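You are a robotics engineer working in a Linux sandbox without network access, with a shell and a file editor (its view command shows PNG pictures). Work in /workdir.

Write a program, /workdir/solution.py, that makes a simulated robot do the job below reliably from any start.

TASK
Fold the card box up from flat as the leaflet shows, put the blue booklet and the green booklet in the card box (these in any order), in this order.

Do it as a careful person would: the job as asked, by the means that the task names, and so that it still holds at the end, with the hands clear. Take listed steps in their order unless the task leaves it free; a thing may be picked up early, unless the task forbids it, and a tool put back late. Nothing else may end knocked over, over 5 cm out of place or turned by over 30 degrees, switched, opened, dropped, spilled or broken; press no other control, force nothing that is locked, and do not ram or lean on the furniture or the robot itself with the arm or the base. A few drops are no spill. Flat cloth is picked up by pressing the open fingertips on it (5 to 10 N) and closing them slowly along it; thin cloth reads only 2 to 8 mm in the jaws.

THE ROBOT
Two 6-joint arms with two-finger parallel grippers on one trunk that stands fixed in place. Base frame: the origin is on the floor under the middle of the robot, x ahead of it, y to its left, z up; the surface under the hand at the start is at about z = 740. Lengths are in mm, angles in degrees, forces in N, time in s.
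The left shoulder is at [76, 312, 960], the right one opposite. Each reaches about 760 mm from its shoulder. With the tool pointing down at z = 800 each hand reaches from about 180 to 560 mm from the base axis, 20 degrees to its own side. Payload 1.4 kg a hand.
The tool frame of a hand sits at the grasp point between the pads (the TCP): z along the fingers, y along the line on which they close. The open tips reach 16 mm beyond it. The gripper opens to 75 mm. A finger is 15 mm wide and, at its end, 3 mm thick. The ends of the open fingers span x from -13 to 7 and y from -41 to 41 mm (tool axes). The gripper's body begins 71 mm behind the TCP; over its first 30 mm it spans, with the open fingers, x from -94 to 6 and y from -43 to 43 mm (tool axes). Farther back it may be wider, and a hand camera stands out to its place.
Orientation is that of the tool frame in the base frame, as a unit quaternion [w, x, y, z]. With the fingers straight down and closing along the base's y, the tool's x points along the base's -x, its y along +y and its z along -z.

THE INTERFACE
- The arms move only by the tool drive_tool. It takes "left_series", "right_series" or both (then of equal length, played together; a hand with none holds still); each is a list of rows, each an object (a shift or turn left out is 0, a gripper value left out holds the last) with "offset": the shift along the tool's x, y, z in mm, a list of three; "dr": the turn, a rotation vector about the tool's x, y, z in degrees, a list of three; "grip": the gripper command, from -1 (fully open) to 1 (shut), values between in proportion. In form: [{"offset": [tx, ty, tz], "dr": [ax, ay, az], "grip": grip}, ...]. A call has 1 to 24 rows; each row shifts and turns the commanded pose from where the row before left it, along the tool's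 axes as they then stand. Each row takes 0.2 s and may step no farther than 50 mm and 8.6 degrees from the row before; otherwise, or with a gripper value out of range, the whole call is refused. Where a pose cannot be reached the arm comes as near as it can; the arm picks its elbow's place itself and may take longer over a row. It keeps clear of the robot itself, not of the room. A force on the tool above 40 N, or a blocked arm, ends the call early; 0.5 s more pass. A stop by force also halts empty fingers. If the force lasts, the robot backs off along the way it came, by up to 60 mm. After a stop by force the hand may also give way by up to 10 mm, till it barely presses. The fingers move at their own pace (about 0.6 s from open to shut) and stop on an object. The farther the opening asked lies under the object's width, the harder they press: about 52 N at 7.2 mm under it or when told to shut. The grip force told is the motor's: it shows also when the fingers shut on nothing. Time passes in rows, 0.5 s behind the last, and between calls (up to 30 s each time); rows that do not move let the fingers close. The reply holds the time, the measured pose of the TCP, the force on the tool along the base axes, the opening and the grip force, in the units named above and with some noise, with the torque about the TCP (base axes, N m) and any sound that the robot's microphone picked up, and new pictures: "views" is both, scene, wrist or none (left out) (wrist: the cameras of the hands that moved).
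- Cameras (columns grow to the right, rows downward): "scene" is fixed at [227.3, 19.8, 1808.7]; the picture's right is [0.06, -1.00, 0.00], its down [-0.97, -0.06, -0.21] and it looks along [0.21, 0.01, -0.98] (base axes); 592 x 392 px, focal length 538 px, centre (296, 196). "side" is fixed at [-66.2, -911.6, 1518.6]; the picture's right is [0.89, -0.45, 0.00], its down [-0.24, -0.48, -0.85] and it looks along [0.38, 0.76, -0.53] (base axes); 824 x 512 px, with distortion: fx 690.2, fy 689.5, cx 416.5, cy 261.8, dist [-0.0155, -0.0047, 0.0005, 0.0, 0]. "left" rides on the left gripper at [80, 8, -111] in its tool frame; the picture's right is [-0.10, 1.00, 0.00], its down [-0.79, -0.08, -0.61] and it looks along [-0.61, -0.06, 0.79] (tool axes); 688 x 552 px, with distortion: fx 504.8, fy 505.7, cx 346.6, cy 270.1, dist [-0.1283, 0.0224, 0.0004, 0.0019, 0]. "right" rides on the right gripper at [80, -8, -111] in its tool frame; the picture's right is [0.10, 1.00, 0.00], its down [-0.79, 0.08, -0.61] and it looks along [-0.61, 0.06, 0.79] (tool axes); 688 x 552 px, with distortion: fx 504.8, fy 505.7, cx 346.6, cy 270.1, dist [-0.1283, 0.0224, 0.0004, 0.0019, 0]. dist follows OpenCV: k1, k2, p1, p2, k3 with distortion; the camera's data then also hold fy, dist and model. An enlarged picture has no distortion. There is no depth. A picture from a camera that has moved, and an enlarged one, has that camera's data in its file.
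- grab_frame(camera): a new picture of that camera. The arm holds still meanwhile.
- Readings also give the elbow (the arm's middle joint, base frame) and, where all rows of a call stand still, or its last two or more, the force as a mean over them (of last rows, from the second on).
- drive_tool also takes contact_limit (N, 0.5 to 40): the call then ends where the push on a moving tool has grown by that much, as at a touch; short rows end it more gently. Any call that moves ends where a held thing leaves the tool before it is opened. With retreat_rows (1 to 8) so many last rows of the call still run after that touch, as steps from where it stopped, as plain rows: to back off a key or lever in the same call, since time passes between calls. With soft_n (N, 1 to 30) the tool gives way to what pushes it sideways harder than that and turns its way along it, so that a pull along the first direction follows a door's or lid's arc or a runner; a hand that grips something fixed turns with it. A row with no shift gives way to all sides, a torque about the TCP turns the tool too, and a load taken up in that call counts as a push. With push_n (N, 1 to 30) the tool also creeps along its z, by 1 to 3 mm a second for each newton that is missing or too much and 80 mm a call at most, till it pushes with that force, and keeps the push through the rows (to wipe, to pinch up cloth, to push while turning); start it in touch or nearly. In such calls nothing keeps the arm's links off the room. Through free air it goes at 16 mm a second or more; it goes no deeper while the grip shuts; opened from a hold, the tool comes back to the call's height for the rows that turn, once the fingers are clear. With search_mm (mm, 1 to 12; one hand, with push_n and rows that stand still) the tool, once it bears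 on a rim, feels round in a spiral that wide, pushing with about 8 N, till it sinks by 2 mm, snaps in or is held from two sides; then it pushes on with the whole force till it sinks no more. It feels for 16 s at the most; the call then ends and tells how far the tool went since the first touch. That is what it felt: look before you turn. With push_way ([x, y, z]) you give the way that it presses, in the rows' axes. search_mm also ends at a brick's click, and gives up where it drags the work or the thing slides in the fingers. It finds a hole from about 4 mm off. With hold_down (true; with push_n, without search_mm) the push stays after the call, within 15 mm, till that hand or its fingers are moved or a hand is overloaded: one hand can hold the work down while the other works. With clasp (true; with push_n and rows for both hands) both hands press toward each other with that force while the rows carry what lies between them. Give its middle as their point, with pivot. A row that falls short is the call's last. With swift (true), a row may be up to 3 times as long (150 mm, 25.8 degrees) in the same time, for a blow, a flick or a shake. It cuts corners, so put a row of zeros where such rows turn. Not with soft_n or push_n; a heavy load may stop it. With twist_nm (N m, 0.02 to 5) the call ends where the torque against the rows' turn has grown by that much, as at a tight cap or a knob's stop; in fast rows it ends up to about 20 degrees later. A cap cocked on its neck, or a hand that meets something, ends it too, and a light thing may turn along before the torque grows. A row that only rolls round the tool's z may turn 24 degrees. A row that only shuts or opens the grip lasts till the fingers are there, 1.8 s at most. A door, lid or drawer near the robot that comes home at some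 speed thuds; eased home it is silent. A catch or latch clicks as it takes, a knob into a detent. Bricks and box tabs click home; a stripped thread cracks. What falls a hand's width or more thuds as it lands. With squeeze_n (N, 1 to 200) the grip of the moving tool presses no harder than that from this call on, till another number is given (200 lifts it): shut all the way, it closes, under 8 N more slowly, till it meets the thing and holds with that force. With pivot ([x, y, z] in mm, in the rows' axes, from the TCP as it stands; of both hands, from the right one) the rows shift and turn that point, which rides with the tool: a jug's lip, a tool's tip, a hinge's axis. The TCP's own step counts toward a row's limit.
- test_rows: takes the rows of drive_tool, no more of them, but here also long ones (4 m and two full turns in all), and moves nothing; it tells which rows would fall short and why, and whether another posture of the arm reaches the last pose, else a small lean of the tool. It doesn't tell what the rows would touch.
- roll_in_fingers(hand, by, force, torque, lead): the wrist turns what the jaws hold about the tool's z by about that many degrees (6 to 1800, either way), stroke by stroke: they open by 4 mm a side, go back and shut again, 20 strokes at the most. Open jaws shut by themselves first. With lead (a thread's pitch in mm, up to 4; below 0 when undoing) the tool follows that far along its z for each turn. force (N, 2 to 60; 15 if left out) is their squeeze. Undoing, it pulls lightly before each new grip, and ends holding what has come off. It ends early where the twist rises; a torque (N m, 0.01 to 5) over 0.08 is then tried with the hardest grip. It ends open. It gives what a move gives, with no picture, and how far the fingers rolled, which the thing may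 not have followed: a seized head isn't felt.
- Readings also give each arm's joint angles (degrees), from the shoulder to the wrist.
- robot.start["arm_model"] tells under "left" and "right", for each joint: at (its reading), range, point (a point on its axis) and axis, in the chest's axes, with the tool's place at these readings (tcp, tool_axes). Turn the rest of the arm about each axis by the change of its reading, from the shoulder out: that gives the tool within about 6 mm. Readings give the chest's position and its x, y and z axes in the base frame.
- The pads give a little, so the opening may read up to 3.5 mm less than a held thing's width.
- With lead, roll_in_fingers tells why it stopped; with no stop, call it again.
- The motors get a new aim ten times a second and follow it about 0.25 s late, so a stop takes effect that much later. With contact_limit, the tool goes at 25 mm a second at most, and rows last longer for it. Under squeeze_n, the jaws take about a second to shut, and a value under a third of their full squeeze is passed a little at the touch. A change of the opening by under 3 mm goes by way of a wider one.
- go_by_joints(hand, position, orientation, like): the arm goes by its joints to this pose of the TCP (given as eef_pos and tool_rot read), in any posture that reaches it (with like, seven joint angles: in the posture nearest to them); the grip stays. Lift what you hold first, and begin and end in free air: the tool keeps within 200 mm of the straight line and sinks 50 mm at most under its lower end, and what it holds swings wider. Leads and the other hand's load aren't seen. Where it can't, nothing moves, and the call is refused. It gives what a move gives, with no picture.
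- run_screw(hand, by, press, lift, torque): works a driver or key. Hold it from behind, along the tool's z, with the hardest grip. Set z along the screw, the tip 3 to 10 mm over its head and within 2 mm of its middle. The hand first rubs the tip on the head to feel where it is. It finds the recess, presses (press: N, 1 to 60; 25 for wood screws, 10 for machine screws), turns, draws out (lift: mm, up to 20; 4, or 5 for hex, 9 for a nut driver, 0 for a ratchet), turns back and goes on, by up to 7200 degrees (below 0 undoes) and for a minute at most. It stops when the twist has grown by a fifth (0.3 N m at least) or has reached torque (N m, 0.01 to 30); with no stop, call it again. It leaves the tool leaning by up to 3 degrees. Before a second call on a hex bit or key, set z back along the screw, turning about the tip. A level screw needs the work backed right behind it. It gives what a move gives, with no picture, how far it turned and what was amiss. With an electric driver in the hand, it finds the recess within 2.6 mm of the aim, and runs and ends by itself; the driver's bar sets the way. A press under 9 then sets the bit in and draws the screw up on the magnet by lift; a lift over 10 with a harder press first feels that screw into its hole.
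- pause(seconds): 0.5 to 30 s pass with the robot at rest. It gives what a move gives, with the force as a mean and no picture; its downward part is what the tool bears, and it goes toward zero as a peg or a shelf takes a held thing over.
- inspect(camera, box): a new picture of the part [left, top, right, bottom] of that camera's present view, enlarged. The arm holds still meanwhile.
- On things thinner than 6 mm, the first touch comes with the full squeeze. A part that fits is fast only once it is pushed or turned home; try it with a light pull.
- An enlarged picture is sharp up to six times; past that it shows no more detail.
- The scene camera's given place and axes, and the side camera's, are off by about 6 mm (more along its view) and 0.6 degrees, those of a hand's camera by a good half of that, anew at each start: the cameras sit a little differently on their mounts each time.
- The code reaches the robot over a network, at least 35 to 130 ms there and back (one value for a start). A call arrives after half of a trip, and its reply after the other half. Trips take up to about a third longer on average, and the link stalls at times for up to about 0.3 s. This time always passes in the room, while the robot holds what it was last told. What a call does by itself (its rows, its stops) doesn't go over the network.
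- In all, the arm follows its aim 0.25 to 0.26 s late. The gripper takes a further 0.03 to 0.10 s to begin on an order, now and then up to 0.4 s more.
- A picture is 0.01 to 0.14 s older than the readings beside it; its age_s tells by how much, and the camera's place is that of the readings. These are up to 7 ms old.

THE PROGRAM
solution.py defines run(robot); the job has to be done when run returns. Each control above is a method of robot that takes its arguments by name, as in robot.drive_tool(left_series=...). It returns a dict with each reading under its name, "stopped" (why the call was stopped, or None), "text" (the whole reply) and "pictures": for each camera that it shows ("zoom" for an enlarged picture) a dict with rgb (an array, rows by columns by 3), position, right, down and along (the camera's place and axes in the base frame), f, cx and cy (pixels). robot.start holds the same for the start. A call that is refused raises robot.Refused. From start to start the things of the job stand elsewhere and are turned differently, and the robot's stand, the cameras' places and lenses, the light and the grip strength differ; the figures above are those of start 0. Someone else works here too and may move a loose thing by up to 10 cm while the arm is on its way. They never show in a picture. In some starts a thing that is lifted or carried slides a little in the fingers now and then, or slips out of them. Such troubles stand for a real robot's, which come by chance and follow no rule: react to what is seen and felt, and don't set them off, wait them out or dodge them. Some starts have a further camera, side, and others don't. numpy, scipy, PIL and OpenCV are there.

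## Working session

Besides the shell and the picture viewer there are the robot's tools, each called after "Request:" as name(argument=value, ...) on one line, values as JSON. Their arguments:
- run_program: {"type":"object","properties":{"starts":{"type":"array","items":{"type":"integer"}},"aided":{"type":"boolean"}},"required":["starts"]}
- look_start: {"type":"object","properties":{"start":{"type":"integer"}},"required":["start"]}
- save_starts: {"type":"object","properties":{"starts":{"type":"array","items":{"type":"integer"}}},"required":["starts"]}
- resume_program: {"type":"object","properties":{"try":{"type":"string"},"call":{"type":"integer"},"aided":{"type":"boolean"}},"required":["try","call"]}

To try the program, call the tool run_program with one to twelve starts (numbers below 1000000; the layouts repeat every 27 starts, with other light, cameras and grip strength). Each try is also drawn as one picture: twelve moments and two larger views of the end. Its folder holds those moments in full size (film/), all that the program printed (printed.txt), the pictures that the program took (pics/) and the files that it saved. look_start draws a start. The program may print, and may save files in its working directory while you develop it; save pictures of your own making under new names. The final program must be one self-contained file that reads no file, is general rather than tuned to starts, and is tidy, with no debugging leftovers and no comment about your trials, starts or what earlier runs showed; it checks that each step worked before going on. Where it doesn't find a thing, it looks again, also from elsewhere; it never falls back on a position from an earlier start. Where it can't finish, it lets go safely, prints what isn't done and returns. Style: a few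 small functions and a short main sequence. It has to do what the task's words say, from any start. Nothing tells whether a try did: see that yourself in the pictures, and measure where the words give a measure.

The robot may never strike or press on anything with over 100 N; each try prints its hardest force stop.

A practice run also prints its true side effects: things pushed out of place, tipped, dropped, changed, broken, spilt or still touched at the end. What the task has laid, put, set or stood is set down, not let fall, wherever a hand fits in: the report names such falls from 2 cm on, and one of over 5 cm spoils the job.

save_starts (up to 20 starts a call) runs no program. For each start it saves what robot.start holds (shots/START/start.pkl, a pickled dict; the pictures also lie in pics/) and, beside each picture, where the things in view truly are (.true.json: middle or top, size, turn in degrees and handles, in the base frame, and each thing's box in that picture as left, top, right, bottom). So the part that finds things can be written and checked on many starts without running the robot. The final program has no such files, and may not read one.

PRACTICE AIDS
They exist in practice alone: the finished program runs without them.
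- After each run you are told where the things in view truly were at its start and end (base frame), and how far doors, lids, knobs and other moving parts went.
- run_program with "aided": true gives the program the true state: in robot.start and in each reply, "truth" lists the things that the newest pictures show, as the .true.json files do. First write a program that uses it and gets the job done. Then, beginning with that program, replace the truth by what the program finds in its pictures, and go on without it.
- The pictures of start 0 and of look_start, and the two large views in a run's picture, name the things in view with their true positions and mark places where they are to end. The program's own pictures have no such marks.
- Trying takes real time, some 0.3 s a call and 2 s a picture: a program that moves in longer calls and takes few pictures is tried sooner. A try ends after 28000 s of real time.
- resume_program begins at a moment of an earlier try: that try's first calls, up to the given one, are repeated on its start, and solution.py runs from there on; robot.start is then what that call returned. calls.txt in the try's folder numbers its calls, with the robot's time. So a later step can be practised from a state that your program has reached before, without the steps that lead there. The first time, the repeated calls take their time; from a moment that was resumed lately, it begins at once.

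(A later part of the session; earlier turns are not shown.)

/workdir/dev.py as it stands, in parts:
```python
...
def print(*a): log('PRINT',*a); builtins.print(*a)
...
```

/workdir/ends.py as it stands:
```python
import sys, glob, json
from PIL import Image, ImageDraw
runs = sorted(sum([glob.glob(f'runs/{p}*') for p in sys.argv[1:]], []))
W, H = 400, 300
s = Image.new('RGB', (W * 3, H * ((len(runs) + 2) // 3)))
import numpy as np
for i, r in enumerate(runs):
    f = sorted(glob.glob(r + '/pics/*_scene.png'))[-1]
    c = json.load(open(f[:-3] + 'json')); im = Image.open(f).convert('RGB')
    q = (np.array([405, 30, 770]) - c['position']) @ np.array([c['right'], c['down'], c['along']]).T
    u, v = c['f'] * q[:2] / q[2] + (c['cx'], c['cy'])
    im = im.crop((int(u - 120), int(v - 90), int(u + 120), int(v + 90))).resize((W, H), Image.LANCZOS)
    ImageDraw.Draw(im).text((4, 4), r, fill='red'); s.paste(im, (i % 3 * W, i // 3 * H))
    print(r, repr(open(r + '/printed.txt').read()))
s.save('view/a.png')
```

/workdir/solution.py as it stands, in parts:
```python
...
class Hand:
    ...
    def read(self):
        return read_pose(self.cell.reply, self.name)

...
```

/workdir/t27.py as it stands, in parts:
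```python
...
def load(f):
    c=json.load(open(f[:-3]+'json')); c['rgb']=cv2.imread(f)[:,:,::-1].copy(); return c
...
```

View /workdir/view/a.png

```bash
cd /workdir && python3 ends.py 113
```

```text
runs/113_start8130 ''
runs/113_start8131 ''
runs/113_start8132 ''
runs/113_start8133 ''
runs/113_start8136 ''
runs/113_start8146 ''
```

View /workdir/view/a.png

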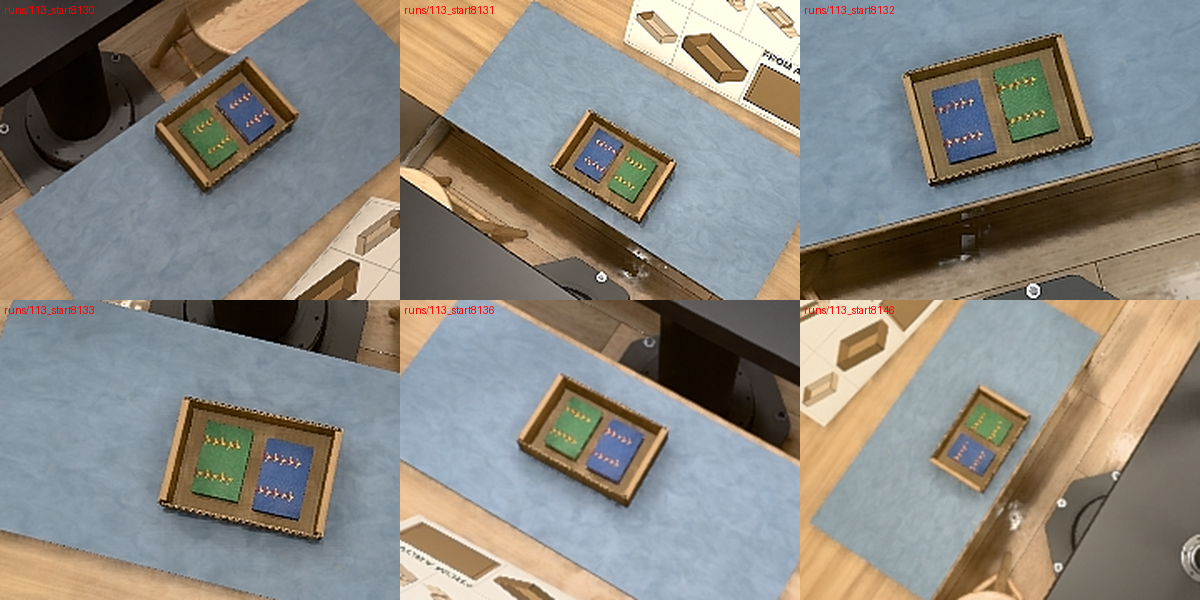

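Request:
run_program(starts=[8137,8138,8140,8142,8143,8145,8134])

```text
start 8137: the program ran to its end; ended at 432 s after 278 calls; force stops 0; side effects: none; picture: runs/114_start8137/film.png
truly, at the start (base frame, mm): card box middle [462.0, 23.0, 753.0], turned -90.0 degrees; blue booklet middle [504.0, 341.0, 763.0], turned -124.0 degrees; card box inside top [466.0, 23.0, 755.0], turned -90.0 degrees; green booklet middle [402.0, -260.0, 763.0], turned 87.0 degrees; card box right front ear middle [378.0, -94.0, 753.0], turned to 0.0 degrees (shut 90.0, open 0.0); card box left front ear middle [378.0, 140.0, 753.0], turned to 0.0 degrees (shut 90.0, open 0.0); card box front wall middle [376.0, 23.0, 753.0], turned to 0.0 degrees (shut 90.0, open 0.0); card box right wall top middle [462.0, -122.0, 753.0], turned to 0.0 degrees (shut 90.0, open 0.0); card box right inner wall middle [462.0, -149.0, 753.0], turned to 0.0 degrees (shut 90.0, open 0.0); card box right outer wall middle [462.0, -95.0, 753.0], turned to 0.0 degrees (shut 90.0, open 0.0); card box left outer wall middle [462.0, 140.0, 753.0], turned to 0.0 degrees (shut 90.0, open 0.0); card box left wall top middle [462.0, 168.0, 753.0], turned to 0.0 degrees (shut 90.0, open 0.0); card box left inner wall middle [462.0, 195.0, 753.0], turned to 0.0 degrees (shut 90.0, open 0.0); blue work board middle [452.0, 23.0, 746.0], turned -90.0 degrees; card box right back ear middle [546.0, -94.0, 753.0], turned to 0.0 degrees (shut 90.0, open 0.0); card box left back ear middle [546.0, 140.0, 753.0], turned to 0.0 degrees (shut 90.0, open 0.0)
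truly, at the end (base frame, mm): card box middle [388.0, 15.0, 753.0], turned -88.0 degrees; blue booklet middle [389.0, 50.0, 766.0], turned -89.0 degrees; card box inside top [392.0, 15.0, 755.0], turned -88.0 degrees; green booklet middle [392.0, -24.0, 766.0], turned 92.0 degrees; blue paste cloth middle [632.0, -620.0, 767.0], its own corners [[693.0, -620.0, 755.0], [652.0, -696.0, 746.0], [701.0, -654.0, 746.0], [592.0, -529.0, 741.0]], 20% lying open; card box left wall top middle [385.0, 105.0, 802.0], turned to 81.2 degrees (shut 90.0, open 0.0); card box left front ear middle [350.0, 103.0, 776.0], turned to 89.5 degrees (shut 90.0, open 0.0); card box left outer wall middle [385.0, 108.0, 778.0], turned to 89.5 degrees (shut 90.0, open 0.0); card box left inner wall middle [385.0, 101.0, 779.0], turned to 97.9 degrees (shut 90.0, open 0.0); card box left back ear middle [419.0, 106.0, 777.0], turned to 89.5 degrees (shut 90.0, open 0.0)
truly, parts that move: card box right front ear turns from 90 (shut) to 0 (open) degrees: 0 at the start, 0 to 157.5 on the way, 89.5 at the end; card box left front ear turns from 90 (shut) to 0 (open) degrees: 0 at the start, 0 to 157.4 on the way, 89.5 at the end; card box front wall turns from 90 (shut) to 0 (open) degrees: 0 at the start, 0 to 94.2 on the way, 89.6 at the end; card box right wall top turns from 90 (shut) to 0 (open) degrees: 0 at the start, 0 to 100 on the way, 79.8 at the end; card box right inner wall turns from 90 (shut) to 0 (open) degrees: 0 at the start, 0 to 111.6 on the way, 99.2 at the end; card box right outer wall turns from 90 (shut) to 0 (open) degrees: 0 at the start, 0 to 90.6 on the way, 89.5 at the end; card box left outer wall turns from 90 (shut) to 0 (open) degrees: 0 at the start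, 0 to 90.6 on the way, 89.5 at the end; card box left wall top turns from 90 (shut) to 0 (open) degrees: 0 at the start, 0 to 99.9 on the way, 81.2 at the end
Trying to put the green booklet in: the booklet is not in the jaws

start 8138: the program ran to its end; ended at 392 s after 252 calls; force stops 0; side effects: none; picture: runs/114_start8138/film.png
truly, at the start (base frame, mm): card box middle [419.0, 9.0, 753.0], turned -90.0 degrees; blue booklet middle [484.0, 273.0, 763.0], turned 151.0 degrees; card box inside top [423.0, 9.0, 755.0], turned -90.0 degrees; green booklet middle [436.0, -246.0, 763.0], turned -66.0 degrees; card box right inner wall middle [419.0, -162.0, 753.0], turned to 0.0 degrees (shut 90.0, open 0.0); blue paste cloth middle [582.0, -620.0, 767.0], its own corners [[643.0, -620.0, 755.0], [602.0, -696.0, 746.0], [651.0, -654.0, 746.0], [542.0, -529.0, 741.0]], 20% lying open; card box right wall top middle [419.0, -135.0, 753.0], turned to 0.0 degrees (shut 90.0, open 0.0); card box right front ear middle [335.0, -108.0, 753.0], turned to 0.0 degrees (shut 90.0, open 0.0); card box left inner wall middle [418.0, 181.0, 753.0], turned to 0.0 degrees (shut 90.0, open 0.0); card box left front ear middle [334.0, 126.0, 753.0], turned to 0.0 degrees (shut 90.0, open 0.0); card box right outer wall middle [419.0, -108.0, 753.0], turned to 0.0 degrees (shut 90.0, open 0.0); card box left wall top middle [418.0, 154.0, 753.0], turned to 0.0 degrees (shut 90.0, open 0.0)
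truly, at the end (base frame, mm): card box middle [372.0, 12.0, 753.0], turned -87.0 degrees; blue booklet middle [370.0, 49.0, 766.0], turned 93.0 degrees; card box inside top [376.0, 12.0, 755.0], turned -87.0 degrees; green booklet middle [375.0, -24.0, 766.0], turned -87.0 degrees; blue paste cloth middle [582.0, -620.0, 767.0], its own corners [[643.0, -620.0, 755.0], [602.0, -696.0, 746.0], [651.0, -654.0, 746.0], [542.0, -529.0, 741.0]], 20% lying open; card box left wall top middle [367.0, 102.0, 802.0], turned to 80.6 degrees (shut 90.0, open 0.0); card box left front ear middle [332.0, 100.0, 776.0], turned to 89.5 degrees (shut 90.0, open 0.0); card box left outer wall middle [367.0, 106.0, 778.0], turned to 89.5 degrees (shut 90.0, open 0.0); card box left inner wall middle [367.0, 98.0, 779.0], turned to 98.5 degrees (shut 90.0, open 0.0); card box left back ear middle [402.0, 104.0, 776.0], turned to 89.5 degrees (shut 90.0, open 0.0)
truly, parts that move: card box right inner wall turns from 90 (shut) to 0 (open) degrees: 0 at the start, 0 to 107.3 on the way, 98.2 at the end; card box right wall top turns from 90 (shut) to 0 (open) degrees: 0 at the start, 0 to 100.4 on the way, 80.8 at the end; card box right front ear turns from 90 (shut) to 0 (open) degrees: 0 at the start, 0 to 157.4 on the way, 89.5 at the end; card box left inner wall turns from 90 (shut) to 0 (open) degrees: 0 at the start, 0 to 110.4 on the way, 98.5 at the end; card box left front ear turns from 90 (shut) to 0 (open) degrees: 0 at the start, 0 to 157.4 on the way, 89.5 at the end; card box right outer wall turns from 90 (shut) to 0 (open) degrees: 0 at the start, 0 to 90.6 on the way, 89.5 at the end; card box left wall top turns from 90 (shut) to 0 (open) degrees: 0 at the start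, 0 to 99.9 on the way, 80.6 at the end; card box left outer wall turns from 90 (shut) to 0 (open) degrees: 0 at the start, 0 to 90.6 on the way, 89.5 at the end

start 8140: the program ran to its end; ended at 408 s after 275 calls; force stops 0; side effects: none; picture: runs/114_start8140/film.png
truly, at the start (base frame, mm): card box middle [421.0, 71.0, 753.0], turned -90.0 degrees; blue booklet middle [431.0, 440.0, 759.0], turned -136.0 degrees; card box inside top [425.0, 71.0, 755.0], turned -90.0 degrees; green booklet middle [343.0, -250.0, 763.0], turned -110.0 degrees; card box right front ear middle [337.0, -47.0, 753.0], turned to 0.0 degrees (shut 90.0, open 0.0); card box right inner wall middle [421.0, -101.0, 753.0], turned to 0.0 degrees (shut 90.0, open 0.0); card box right wall top middle [421.0, -74.0, 753.0], turned to 0.0 degrees (shut 90.0, open 0.0); card box right outer wall middle [421.0, -47.0, 753.0], turned to 0.0 degrees (shut 90.0, open 0.0); card box left front ear middle [336.0, 187.0, 753.0], turned to 0.0 degrees (shut 90.0, open 0.0); card box front wall middle [335.0, 70.0, 753.0], turned to 0.0 degrees (shut 90.0, open 0.0); card box right back ear middle [505.0, -46.0, 753.0], turned to 0.0 degrees (shut 90.0, open 0.0); card box left outer wall middle [420.0, 188.0, 753.0], turned to 0.0 degrees (shut 90.0, open 0.0); blue work board middle [411.0, 71.0, 746.0], turned -90.0 degrees; card box left wall top middle [420.0, 215.0, 753.0], turned to 0.0 degrees (shut 90.0, open 0.0); card box left inner wall middle [420.0, 242.0, 753.0], turned to 0.0 degrees (shut 90.0, open 0.0); card box back wall middle [506.0, 71.0, 753.0], turned to -0.0 degrees (shut 90.0, open 0.0)
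truly, at the end (base frame, mm): card box middle [380.0, 73.0, 753.0], turned -88.0 degrees; blue booklet middle [385.0, 108.0, 766.0], turned -87.0 degrees; card box inside top [384.0, 74.0, 755.0], turned -88.0 degrees; green booklet middle [385.0, 35.0, 766.0], turned -89.0 degrees; blue paste cloth middle [582.0, -570.0, 767.0], its own corners [[644.0, -570.0, 755.0], [602.0, -646.0, 746.0], [651.0, -604.0, 746.0], [542.0, -479.0, 741.0]], 20% lying open; card box left wall top middle [377.0, 164.0, 802.0], turned to 81.3 degrees (shut 90.0, open 0.0); card box left front ear middle [342.0, 162.0, 777.0], turned to 89.5 degrees (shut 90.0, open 0.0); card box left outer wall middle [377.0, 167.0, 778.0], turned to 89.5 degrees (shut 90.0, open 0.0); card box left inner wall middle [377.0, 160.0, 779.0], turned to 97.8 degrees (shut 90.0, open 0.0)
truly, parts that move: card box right front ear turns from 90 (shut) to 0 (open) degrees: 0 at the start, 0 to 158.5 on the way, 89.5 at the end; card box right inner wall turns from 90 (shut) to 0 (open) degrees: 0 at the start, 0 to 110.3 on the way, 98.6 at the end; card box right wall top turns from 90 (shut) to 0 (open) degrees: 0 at the start, 0 to 99.2 on the way, 80.4 at the end; card box right outer wall turns from 90 (shut) to 0 (open) degrees: 0 at the start, 0 to 90.6 on the way, 89.5 at the end; card box left front ear turns from 90 (shut) to 0 (open) degrees: 0 at the start, 0 to 158.6 on the way, 89.5 at the end; card box front wall turns from 90 (shut) to 0 (open) degrees: 0 at the start, 0 to 93.8 on the way, 89.2 at the end; card box right back ear turns from 90 (shut) to 0 (open) degrees: 0 at the start, -45.4 to 157.9 on the way, 89.5 at the end; card box left outer wall turns from 90 (shut) to 0 (open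) degrees: 0 at the start, 0 to 90.6 on the way, 89.5 at the end
Trying to put the blue booklet in: the booklet is not in the jaws

start 8142: the program ran to its end; ended at 411 s after 275 calls; force stops 0; side effects: none; picture: runs/114_start8142/film.png
truly, at the start (base frame, mm): card box middle [467.0, 28.0, 753.0], turned -91.0 degrees; blue booklet middle [495.0, 316.0, 763.0], turned 145.0 degrees; card box inside top [471.0, 28.0, 755.0], turned -91.0 degrees; green booklet middle [373.0, -258.0, 763.0], turned 65.0 degrees; card box right inner wall middle [463.0, -143.0, 753.0], turned to 0.0 degrees (shut 90.0, open 0.0); card box right front ear middle [380.0, -87.0, 753.0], turned to 0.0 degrees (shut 90.0, open 0.0); card box right wall top middle [463.0, -116.0, 753.0], turned to 0.0 degrees (shut 90.0, open 0.0); card box left inner wall middle [470.0, 200.0, 753.0], turned to 0.0 degrees (shut 90.0, open 0.0); card box left front ear middle [385.0, 147.0, 753.0], turned to 0.0 degrees (shut 90.0, open 0.0); blue paste cloth middle [632.0, -620.0, 767.0], its own corners [[693.0, -620.0, 755.0], [652.0, -696.0, 746.0], [701.0, -654.0, 746.0], [592.0, -529.0, 741.0]], 20% lying open
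truly, at the end (base frame, mm): card box middle [397.0, 24.0, 753.0], turned -90.0 degrees; blue booklet middle [401.0, 60.0, 766.0], turned 90.0 degrees; card box inside top [401.0, 24.0, 755.0], turned -90.0 degrees; green booklet middle [399.0, -14.0, 766.0], turned -90.0 degrees; card box left wall top middle [397.0, 114.0, 802.0], turned to 80.7 degrees (shut 90.0, open 0.0); card box left front ear middle [363.0, 114.0, 777.0], turned to 89.5 degrees (shut 90.0, open 0.0); card box left outer wall middle [397.0, 118.0, 778.0], turned to 89.5 degrees (shut 90.0, open 0.0); card box left inner wall middle [397.0, 111.0, 779.0], turned to 98.3 degrees (shut 90.0, open 0.0); blue paste cloth middle [632.0, -620.0, 767.0], its own corners [[693.0, -620.0, 755.0], [652.0, -696.0, 746.0], [701.0, -654.0, 746.0], [592.0, -529.0, 741.0]], 20% lying open; card box left back ear middle [433.0, 114.0, 777.0], turned to 89.5 degrees (shut 90.0, open 0.0)
truly, parts that move: card box right inner wall turns from 90 (shut) to 0 (open) degrees: 0 at the start, 0 to 109.2 on the way, 98.2 at the end; card box right front ear turns from 90 (shut) to 0 (open) degrees: 0 at the start, 0 to 159.1 on the way, 89.5 at the end; card box right wall top turns from 90 (shut) to 0 (open) degrees: 0 at the start, 0 to 100 on the way, 80.8 at the end; card box left inner wall turns from 90 (shut) to 0 (open) degrees: 0 at the start, 0 to 106.7 on the way, 98.3 at the end; card box left front ear turns from 90 (shut) to 0 (open) degrees: 0 at the start, 0 to 157.3 on the way, 89.5 at the end; card box left wall top turns from 90 (shut) to 0 (open) degrees: 0 at the start, 0 to 99.5 on the way, 80.7 at the end; card box left outer wall turns from 90 (shut) to 0 (open) degrees: 0 at the start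, 0 to 90.6 on the way, 89.5 at the end; card box right outer wall turns from 90 (shut) to 0 (open) degrees: 0 at the start, 0 to 90.6 on the way, 89.5 at the end
Trying to put the green booklet in: the booklet is not in the jaws

start 8143: the program ran to its end; ended at 389 s after 253 calls; force stops 0; side effects: none; picture: runs/114_start8143/film.png
truly, at the start (base frame, mm): card box middle [412.0, 23.0, 753.0], turned -90.0 degrees; blue booklet middle [378.0, 390.0, 759.0], turned -132.0 degrees; card box inside top [416.0, 23.0, 755.0], turned -90.0 degrees; green booklet middle [461.0, -337.0, 760.0], turned 13.0 degrees; card box right front ear middle [328.0, -94.0, 753.0], turned to 0.0 degrees (shut 90.0, open 0.0); card box left front ear middle [328.0, 140.0, 753.0], turned to 0.0 degrees (shut 90.0, open 0.0); card box right outer wall middle [412.0, -95.0, 753.0], turned to 0.0 degrees (shut 90.0, open 0.0); card box right wall top middle [412.0, -122.0, 753.0], turned to 0.0 degrees (shut 90.0, open 0.0); card box front wall middle [326.0, 23.0, 753.0], turned to -0.0 degrees (shut 90.0, open 0.0); card box left outer wall middle [412.0, 141.0, 753.0], turned to 0.0 degrees (shut 90.0, open 0.0); card box right inner wall middle [412.0, -149.0, 753.0], turned to 0.0 degrees (shut 90.0, open 0.0); card box left wall top middle [412.0, 168.0, 753.0], turned to 0.0 degrees (shut 90.0, open 0.0); card box left inner wall middle [412.0, 195.0, 753.0], turned to 0.0 degrees (shut 90.0, open 0.0); blue work board middle [402.0, 23.0, 746.0], turned -90.0 degrees; card box right back ear middle [496.0, -94.0, 753.0], turned to 0.0 degrees (shut 90.0, open 0.0); card box left back ear middle [496.0, 140.0, 753.0], turned to 0.0 degrees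 (shut 90.0, open 0.0)
truly, at the end (base frame, mm): card box middle [384.0, 14.0, 753.0], turned -86.0 degrees; blue booklet middle [385.0, 51.0, 766.0], turned -87.0 degrees; card box inside top [388.0, 14.0, 755.0], turned -86.0 degrees; green booklet middle [387.0, -22.0, 766.0], turned 95.0 degrees; blue paste cloth middle [582.0, -620.0, 767.0], its own corners [[644.0, -620.0, 755.0], [602.0, -696.0, 746.0], [651.0, -654.0, 746.0], [542.0, -529.0, 741.0]], 20% lying open; card box left wall top middle [379.0, 104.0, 802.0], turned to 80.3 degrees (shut 90.0, open 0.0); card box left outer wall middle [379.0, 107.0, 778.0], turned to 89.5 degrees (shut 90.0, open 0.0); card box left back ear middle [414.0, 106.0, 777.0], turned to 89.5 degrees (shut 90.0, open 0.0)
truly, parts that move: card box right front ear turns from 90 (shut) to 0 (open) degrees: 0 at the start, 0 to 157.7 on the way, 89.5 at the end; card box left front ear turns from 90 (shut) to 0 (open) degrees: 0 at the start, 0 to 158 on the way, 89.5 at the end; card box right outer wall turns from 90 (shut) to 0 (open) degrees: 0 at the start, 0 to 90.6 on the way, 89.5 at the end; card box right wall top turns from 90 (shut) to 0 (open) degrees: 0 at the start, 0 to 100 on the way, 80.7 at the end; card box front wall turns from 90 (shut) to 0 (open) degrees: -0 at the start, -0 to 92.5 on the way, 89.8 at the end; card box left outer wall turns from 90 (shut) to 0 (open) degrees: 0 at the start, 0 to 90.6 on the way, 89.5 at the end; card box right inner wall turns from 90 (shut) to 0 (open) degrees: 0 at the start, 0 to 108.3 on the way, 98.3 at the end; card box left wall top turns from 90 (shut) to 0 (open) degrees: 0 at the start, 0 to 99.7 on the way, 80.3 at the end

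start 8145: the program ran to its end; ended at 404 s after 254 calls; force stops 0; side effects: none; picture: runs/114_start8145/film.png
truly, at the start (base frame, mm): card box middle [421.0, -13.0, 753.0], turned -90.0 degrees; blue booklet middle [460.0, 257.0, 763.0], turned -30.0 degrees; card box inside top [425.0, -13.0, 755.0], turned -90.0 degrees; green booklet middle [320.0, -280.0, 763.0], turned 20.0 degrees; card box right front ear middle [338.0, -130.0, 753.0], turned to 0.0 degrees (shut 90.0, open 0.0); card box right wall top middle [422.0, -157.0, 753.0], turned to 0.0 degrees (shut 90.0, open 0.0); card box right outer wall middle [422.0, -130.0, 753.0], turned to 0.0 degrees (shut 90.0, open 0.0); card box right inner wall middle [422.0, -184.0, 753.0], turned to 0.0 degrees (shut 90.0, open 0.0); card box front wall middle [336.0, -13.0, 753.0], turned to 0.0 degrees (shut 90.0, open 0.0); blue work board middle [411.0, -13.0, 746.0], turned -90.0 degrees; card box right back ear middle [506.0, -129.0, 753.0], turned to 0.0 degrees (shut 90.0, open 0.0); card box back wall middle [507.0, -12.0, 753.0], turned to 0.0 degrees (shut 90.0, open 0.0); card box left front ear middle [336.0, 104.0, 753.0], turned to 0.0 degrees (shut 90.0, open 0.0); card box left outer wall middle [421.0, 105.0, 753.0], turned to 0.0 degrees (shut 90.0, open 0.0); card box left inner wall middle [420.0, 159.0, 753.0], turned to 0.0 degrees (shut 90.0, open 0.0); card box left wall top middle [421.0, 132.0, 753.0], turned to 0.0 degrees (shut 90.0, open 0.0)
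truly, at the end (base frame, mm): card box middle [399.0, -18.0, 753.0], turned -90.0 degrees; blue booklet middle [404.0, 20.0, 766.0], turned -89.0 degrees; card box inside top [403.0, -18.0, 755.0], turned -90.0 degrees; green booklet middle [402.0, -53.0, 766.0], turned 93.0 degrees; blue paste cloth middle [582.0, -620.0, 767.0], its own corners [[643.0, -620.0, 755.0], [602.0, -696.0, 746.0], [651.0, -654.0, 746.0], [542.0, -529.0, 741.0]], 20% lying open; card box right wall top middle [399.0, -108.0, 802.0], turned to 81.0 degrees (shut 90.0, open 0.0); card box right front ear middle [364.0, -108.0, 776.0], turned to 89.5 degrees (shut 90.0, open 0.0); card box right outer wall middle [399.0, -111.0, 778.0], turned to 89.5 degrees (shut 90.0, open 0.0)
truly, parts that move: card box right front ear turns from 90 (shut) to 0 (open) degrees: 0 at the start, 0 to 157.8 on the way, 89.5 at the end; card box right wall top turns from 90 (shut) to 0 (open) degrees: 0 at the start, 0 to 100 on the way, 81 at the end; card box right outer wall turns from 90 (shut) to 0 (open) degrees: 0 at the start, 0 to 90.6 on the way, 89.5 at the end; card box right inner wall turns from 90 (shut) to 0 (open) degrees: 0 at the start, 0 to 106.9 on the way, 98.1 at the end; card box front wall turns from 90 (shut) to 0 (open) degrees: 0 at the start, 0 to 94.5 on the way, 89.6 at the end; card box right back ear turns from 90 (shut) to 0 (open) degrees: 0 at the start, -39.4 to 159.2 on the way, 89.5 at the end; card box back wall turns from 90 (shut) to 0 (open) degrees: 0 at the start, 0 to 151.9 on the way, 89.1 at the end; card box left front ear turns from 90 (shut) to 0 (open) degrees: 0 at the start, 0 to 159.2 on the way, 89.5 at the end

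start 8134: the program ran to its end; ended at 430 s after 278 calls; force stops 0; side effects: none; picture: runs/114_start8134/film.png
truly, at the start (base frame, mm): card box middle [312.0, 24.0, 753.0], turned -91.0 degrees; blue booklet middle [364.0, 361.0, 763.0], turned -62.0 degrees; card box inside top [316.0, 24.0, 755.0], turned -91.0 degrees; green booklet middle [286.0, -313.0, 763.0], turned 176.0 degrees; card box left inner wall middle [314.0, 195.0, 753.0], turned to 0.0 degrees (shut 90.0, open 0.0); card box left wall top middle [314.0, 169.0, 753.0], turned to 0.0 degrees (shut 90.0, open 0.0); card box left outer wall middle [313.0, 141.0, 753.0], turned to 0.0 degrees (shut 90.0, open 0.0); card box left back ear middle [398.0, 140.0, 753.0], turned to 0.0 degrees (shut 90.0, open 0.0); card box right front ear middle [227.0, -92.0, 753.0], turned to 0.0 degrees (shut 90.0, open 0.0); card box right outer wall middle [311.0, -94.0, 753.0], turned to 0.0 degrees (shut 90.0, open 0.0); card box right wall top middle [311.0, -121.0, 753.0], turned to 0.0 degrees (shut 90.0, open 0.0); card box right inner wall middle [311.0, -148.0, 753.0], turned to 0.0 degrees (shut 90.0, open 0.0); card box left front ear middle [229.0, 141.0, 753.0], turned to 0.0 degrees (shut 90.0, open 0.0); card box front wall middle [227.0, 25.0, 753.0], turned to 0.0 degrees (shut 90.0, open 0.0); blue work board middle [302.0, 24.0, 746.0], turned -91.0 degrees; card box right back ear middle [395.0, -94.0, 753.0], turned to 0.0 degrees (shut 90.0, open 0.0)
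truly, at the end (base frame, mm): card box middle [369.0, 20.0, 753.0], turned -91.0 degrees; blue booklet middle [373.0, 56.0, 766.0], turned -91.0 degrees; card box inside top [373.0, 20.0, 755.0], turned -91.0 degrees; green booklet middle [374.0, -16.0, 766.0], turned 89.0 degrees; blue paste cloth middle [482.0, -620.0, 767.0], its own corners [[543.0, -620.0, 755.0], [502.0, -696.0, 746.0], [551.0, -654.0, 746.0], [442.0, -529.0, 741.0]], 20% lying open; rag tray middle [587.0, -632.0, 747.0], turned -90.0 degrees; card box left wall top middle [370.0, 111.0, 802.0], turned to 81.5 degrees (shut 90.0, open 0.0); card box left outer wall middle [370.0, 114.0, 778.0], turned to 89.4 degrees (shut 90.0, open 0.0); card box left inner wall middle [370.0, 107.0, 779.0], turned to 97.6 degrees (shut 90.0, open 0.0); card box left back ear middle [406.0, 110.0, 777.0], turned to 89.5 degrees (shut 90.0, open 0.0)
truly, parts that move: card box left inner wall turns from 90 (shut) to 0 (open) degrees: 0 at the start, 0 to 108 on the way, 97.6 at the end; card box left wall top turns from 90 (shut) to 0 (open) degrees: 0 at the start, 0 to 99.1 on the way, 81.5 at the end; card box left outer wall turns from 90 (shut) to 0 (open) degrees: 0 at the start, 0 to 90.6 on the way, 89.4 at the end; card box left back ear turns from 90 (shut) to 0 (open) degrees: 0 at the start, -28.3 to 156.5 on the way, 89.5 at the end; card box right front ear turns from 90 (shut) to 0 (open) degrees: 0 at the start, 0 to 156.9 on the way, 89.5 at the end; card box right outer wall turns from 90 (shut) to 0 (open) degrees: 0 at the start, 0 to 90.6 on the way, 89.4 at the end; card box right wall top turns from 90 (shut) to 0 (open) degrees: 0 at the start, 0 to 100.1 on the way, 81.2 at the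 end; card box right inner wall turns from 90 (shut) to 0 (open) degrees: 0 at the start, 0 to 110.9 on the way, 97.8 at the end
```

```bash
cd /workdir && N=$(ls runs | tail -1 | cut -c1-3); python3 ends.py $N; md5sum solution.py
```

```text
runs/114_start8134 ''
runs/114_start8137 'Trying to put the green booklet in: the booklet is not in the jaws\n'
runs/114_start8138 ''
runs/114_start8140 'Trying to put the blue booklet in: the booklet is not in the jaws\n'
runs/114_start8142 'Trying to put the green booklet in: the booklet is not in the jaws\n'
runs/114_start8143 ''
runs/114_start8145 ''
f86686c7ce03242bb3961e8ffb3004c8  solution.py
```

View /workdir/view/a.png

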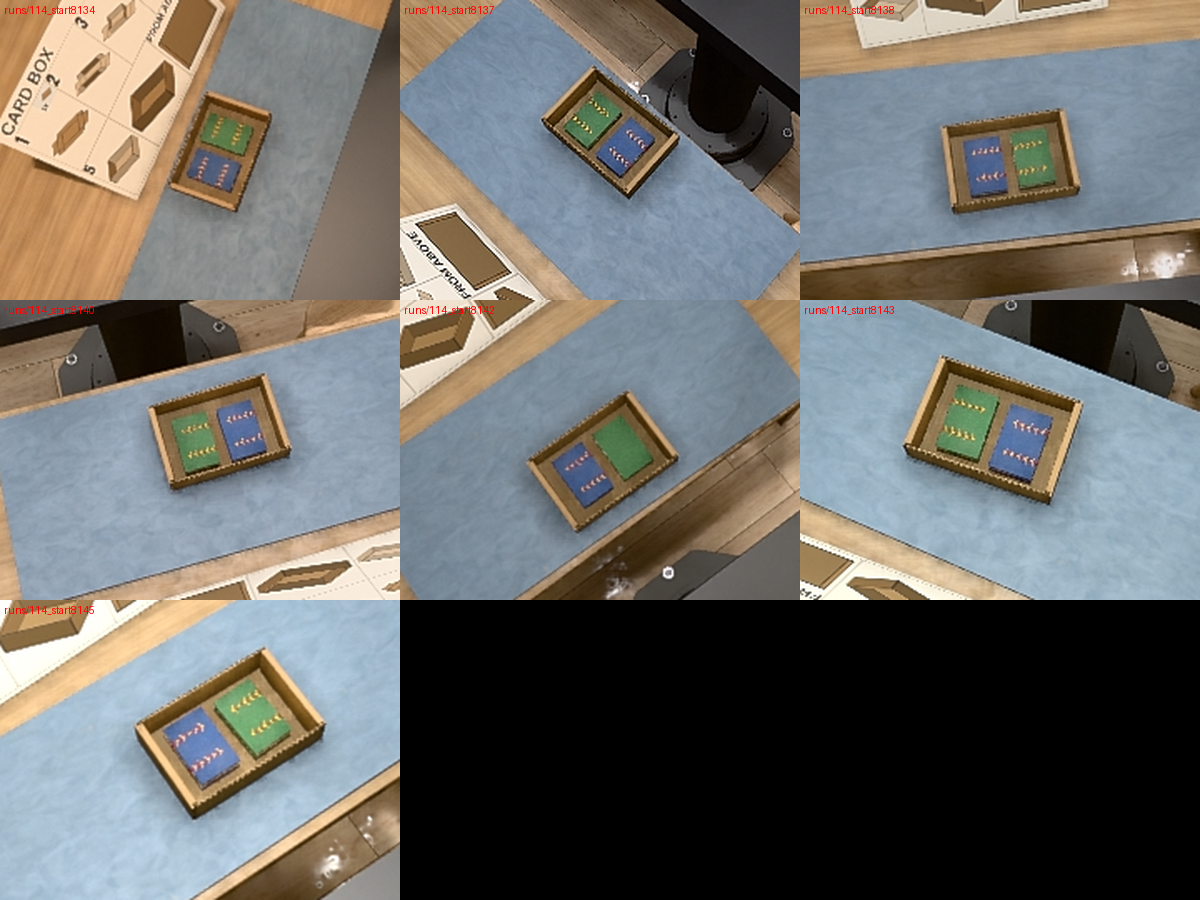

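```bash
cd /workdir && cat > t37.py <<'E'
import glob, json, numpy as np
from PIL import Image, ImageDraw
W,H=330,220; S=Image.new('RGB',(W*4,H*3))
for k,run in enumerate(('114_start8137','114_start8140','114_start8142')):
    C=[l.split() for l in open(f'runs/{run}/calls.txt') if l.split()[0].isdigit()]
    f=[x for x in sorted(glob.glob(f'runs/{run}/pics/*.png')) if '/000_' not in x]; G=[int(c[0]) for c in C if c[3]=='grab_frame']
    cam=dict(zip(G,f)); seq=[]
    for c in C:
        n=int(c[0])
        if n>205: seq.append('[%d %s]'%(n,cam[n][:-4].split('_')[-1]) if n in cam else c[3][0])
    print(run,''.join(seq))
    sc=[n for n in G if n>205 and cam[n].endswith('scene.png')]
    groups=[n for n in sc if n-1 not in sc]; pick=groups[-4:] if k!=1 else groups[:4]
    if k!=1: pick=[groups[-4],groups[-3],groups[-2],groups[-1]]
    for j,n in enumerate(pick):
        c=json.load(open(cam[n][:-3]+'json')); im=Image.open(cam[n]).convert('RGB')
        q=(np.array([400,(-90,170,-90)[k],770])-c['position'])@np.array([c['right'],c['down'],c['along']]).T
        u,v=c['f']*q[:2]/q[2]+(c['cx'],c['cy']); im=im.crop((int(u-180),int(v-120),int(u+180),int(v+120))).resize((W,H),Image.LANCZOS)
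        ImageDraw.Draw(im).text((4,4),f'{run[9:]} call {n}',fill='red'); S.paste(im,(j*W,k*H))
S.save('view/a.png')
E
python3 t37.py
```

```text
114_start8137 dgdddg[212 scene][213 scene]dgp[217 left]dp[220 left]ddddddddddddg[234 scene][235 scene][236 scene][237 scene]dgp[241 right]dp[244 right]ddddddddg[254 scene][255 scene][256 scene]dgp[260 right]dp[263 right]ddddddddddddg[277 scene][278 scene]
114_start8140 [206 scene][207 scene]dgp[211 left]dp[214 left]dddddddddddg[227 scene][228 scene][229 scene]dgp[233 left]dp[236 left]ddddddddddddg[250 scene][251 scene][252 scene][253 scene]dgp[257 right]dp[260 right]ddddddddddddg[274 scene][275 scene]
114_start8142 [206 scene][207 scene]dgp[211 left]dp[214 left]ddddddddddddg[228 scene][229 scene][230 scene][231 scene]dgp[235 right]dp[238 right]dddddddddddg[251 scene][252 scene][253 scene]dgp[257 right]dp[260 right]ddddddddddddg[274 scene][275 scene]
```

View /workdir/view/a.png

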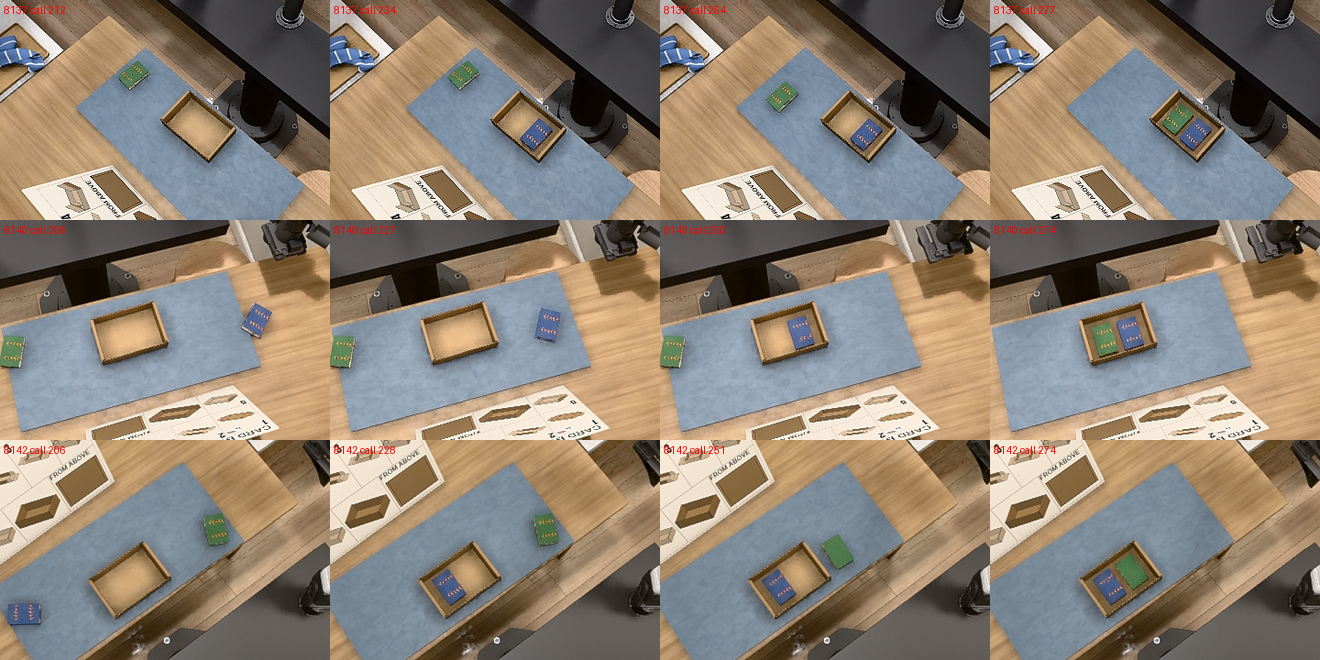

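```bash
cd /workdir && md5sum solution.py old/v80/solution.py && wc -l solution.py && awk 'length>120' solution.py; grep -n -i "truth\|pickle\|open(\|start [0-9]\|run [0-9]\|debug\|trial\|TODO" solution.py; grep -n "print(\|^import\|^from" solution.py; python3 - <<'E'
import ast,re
s=open('/workdir/solution.py').read(); t=ast.parse(s)
names=[n.name for n in ast.walk(t) if isinstance(n,(ast.FunctionDef,ast.ClassDef))]+[x.id for n in t.body if isinstance(n,ast.Assign) for y in n.targets for x in ast.walk(y) if isinstance(x,ast.Name)]
print('unused:',[n for n in names if len(re.findall(r'\b'+n+r'\b',s))<2 and n not in('run','__init__')])
E
```

```text
f86686c7ce03242bb3961e8ffb3004c8  solution.py
f86686c7ce03242bb3961e8ffb3004c8  old/v80/solution.py
1217 solution.py
7:import re
8:from collections import namedtuple
9:from contextlib import suppress
11:import cv2
12:import numpy as np
13:from scipy.ndimage import map_coordinates
14:from scipy.optimize import least_squares
15:from scipy.spatial.transform import Rotation
1195:            print(f'Trying to {name}: {failure}')
1217:        print('Not done:', ', '.join(name for name, _ in steps))
unused: []
```

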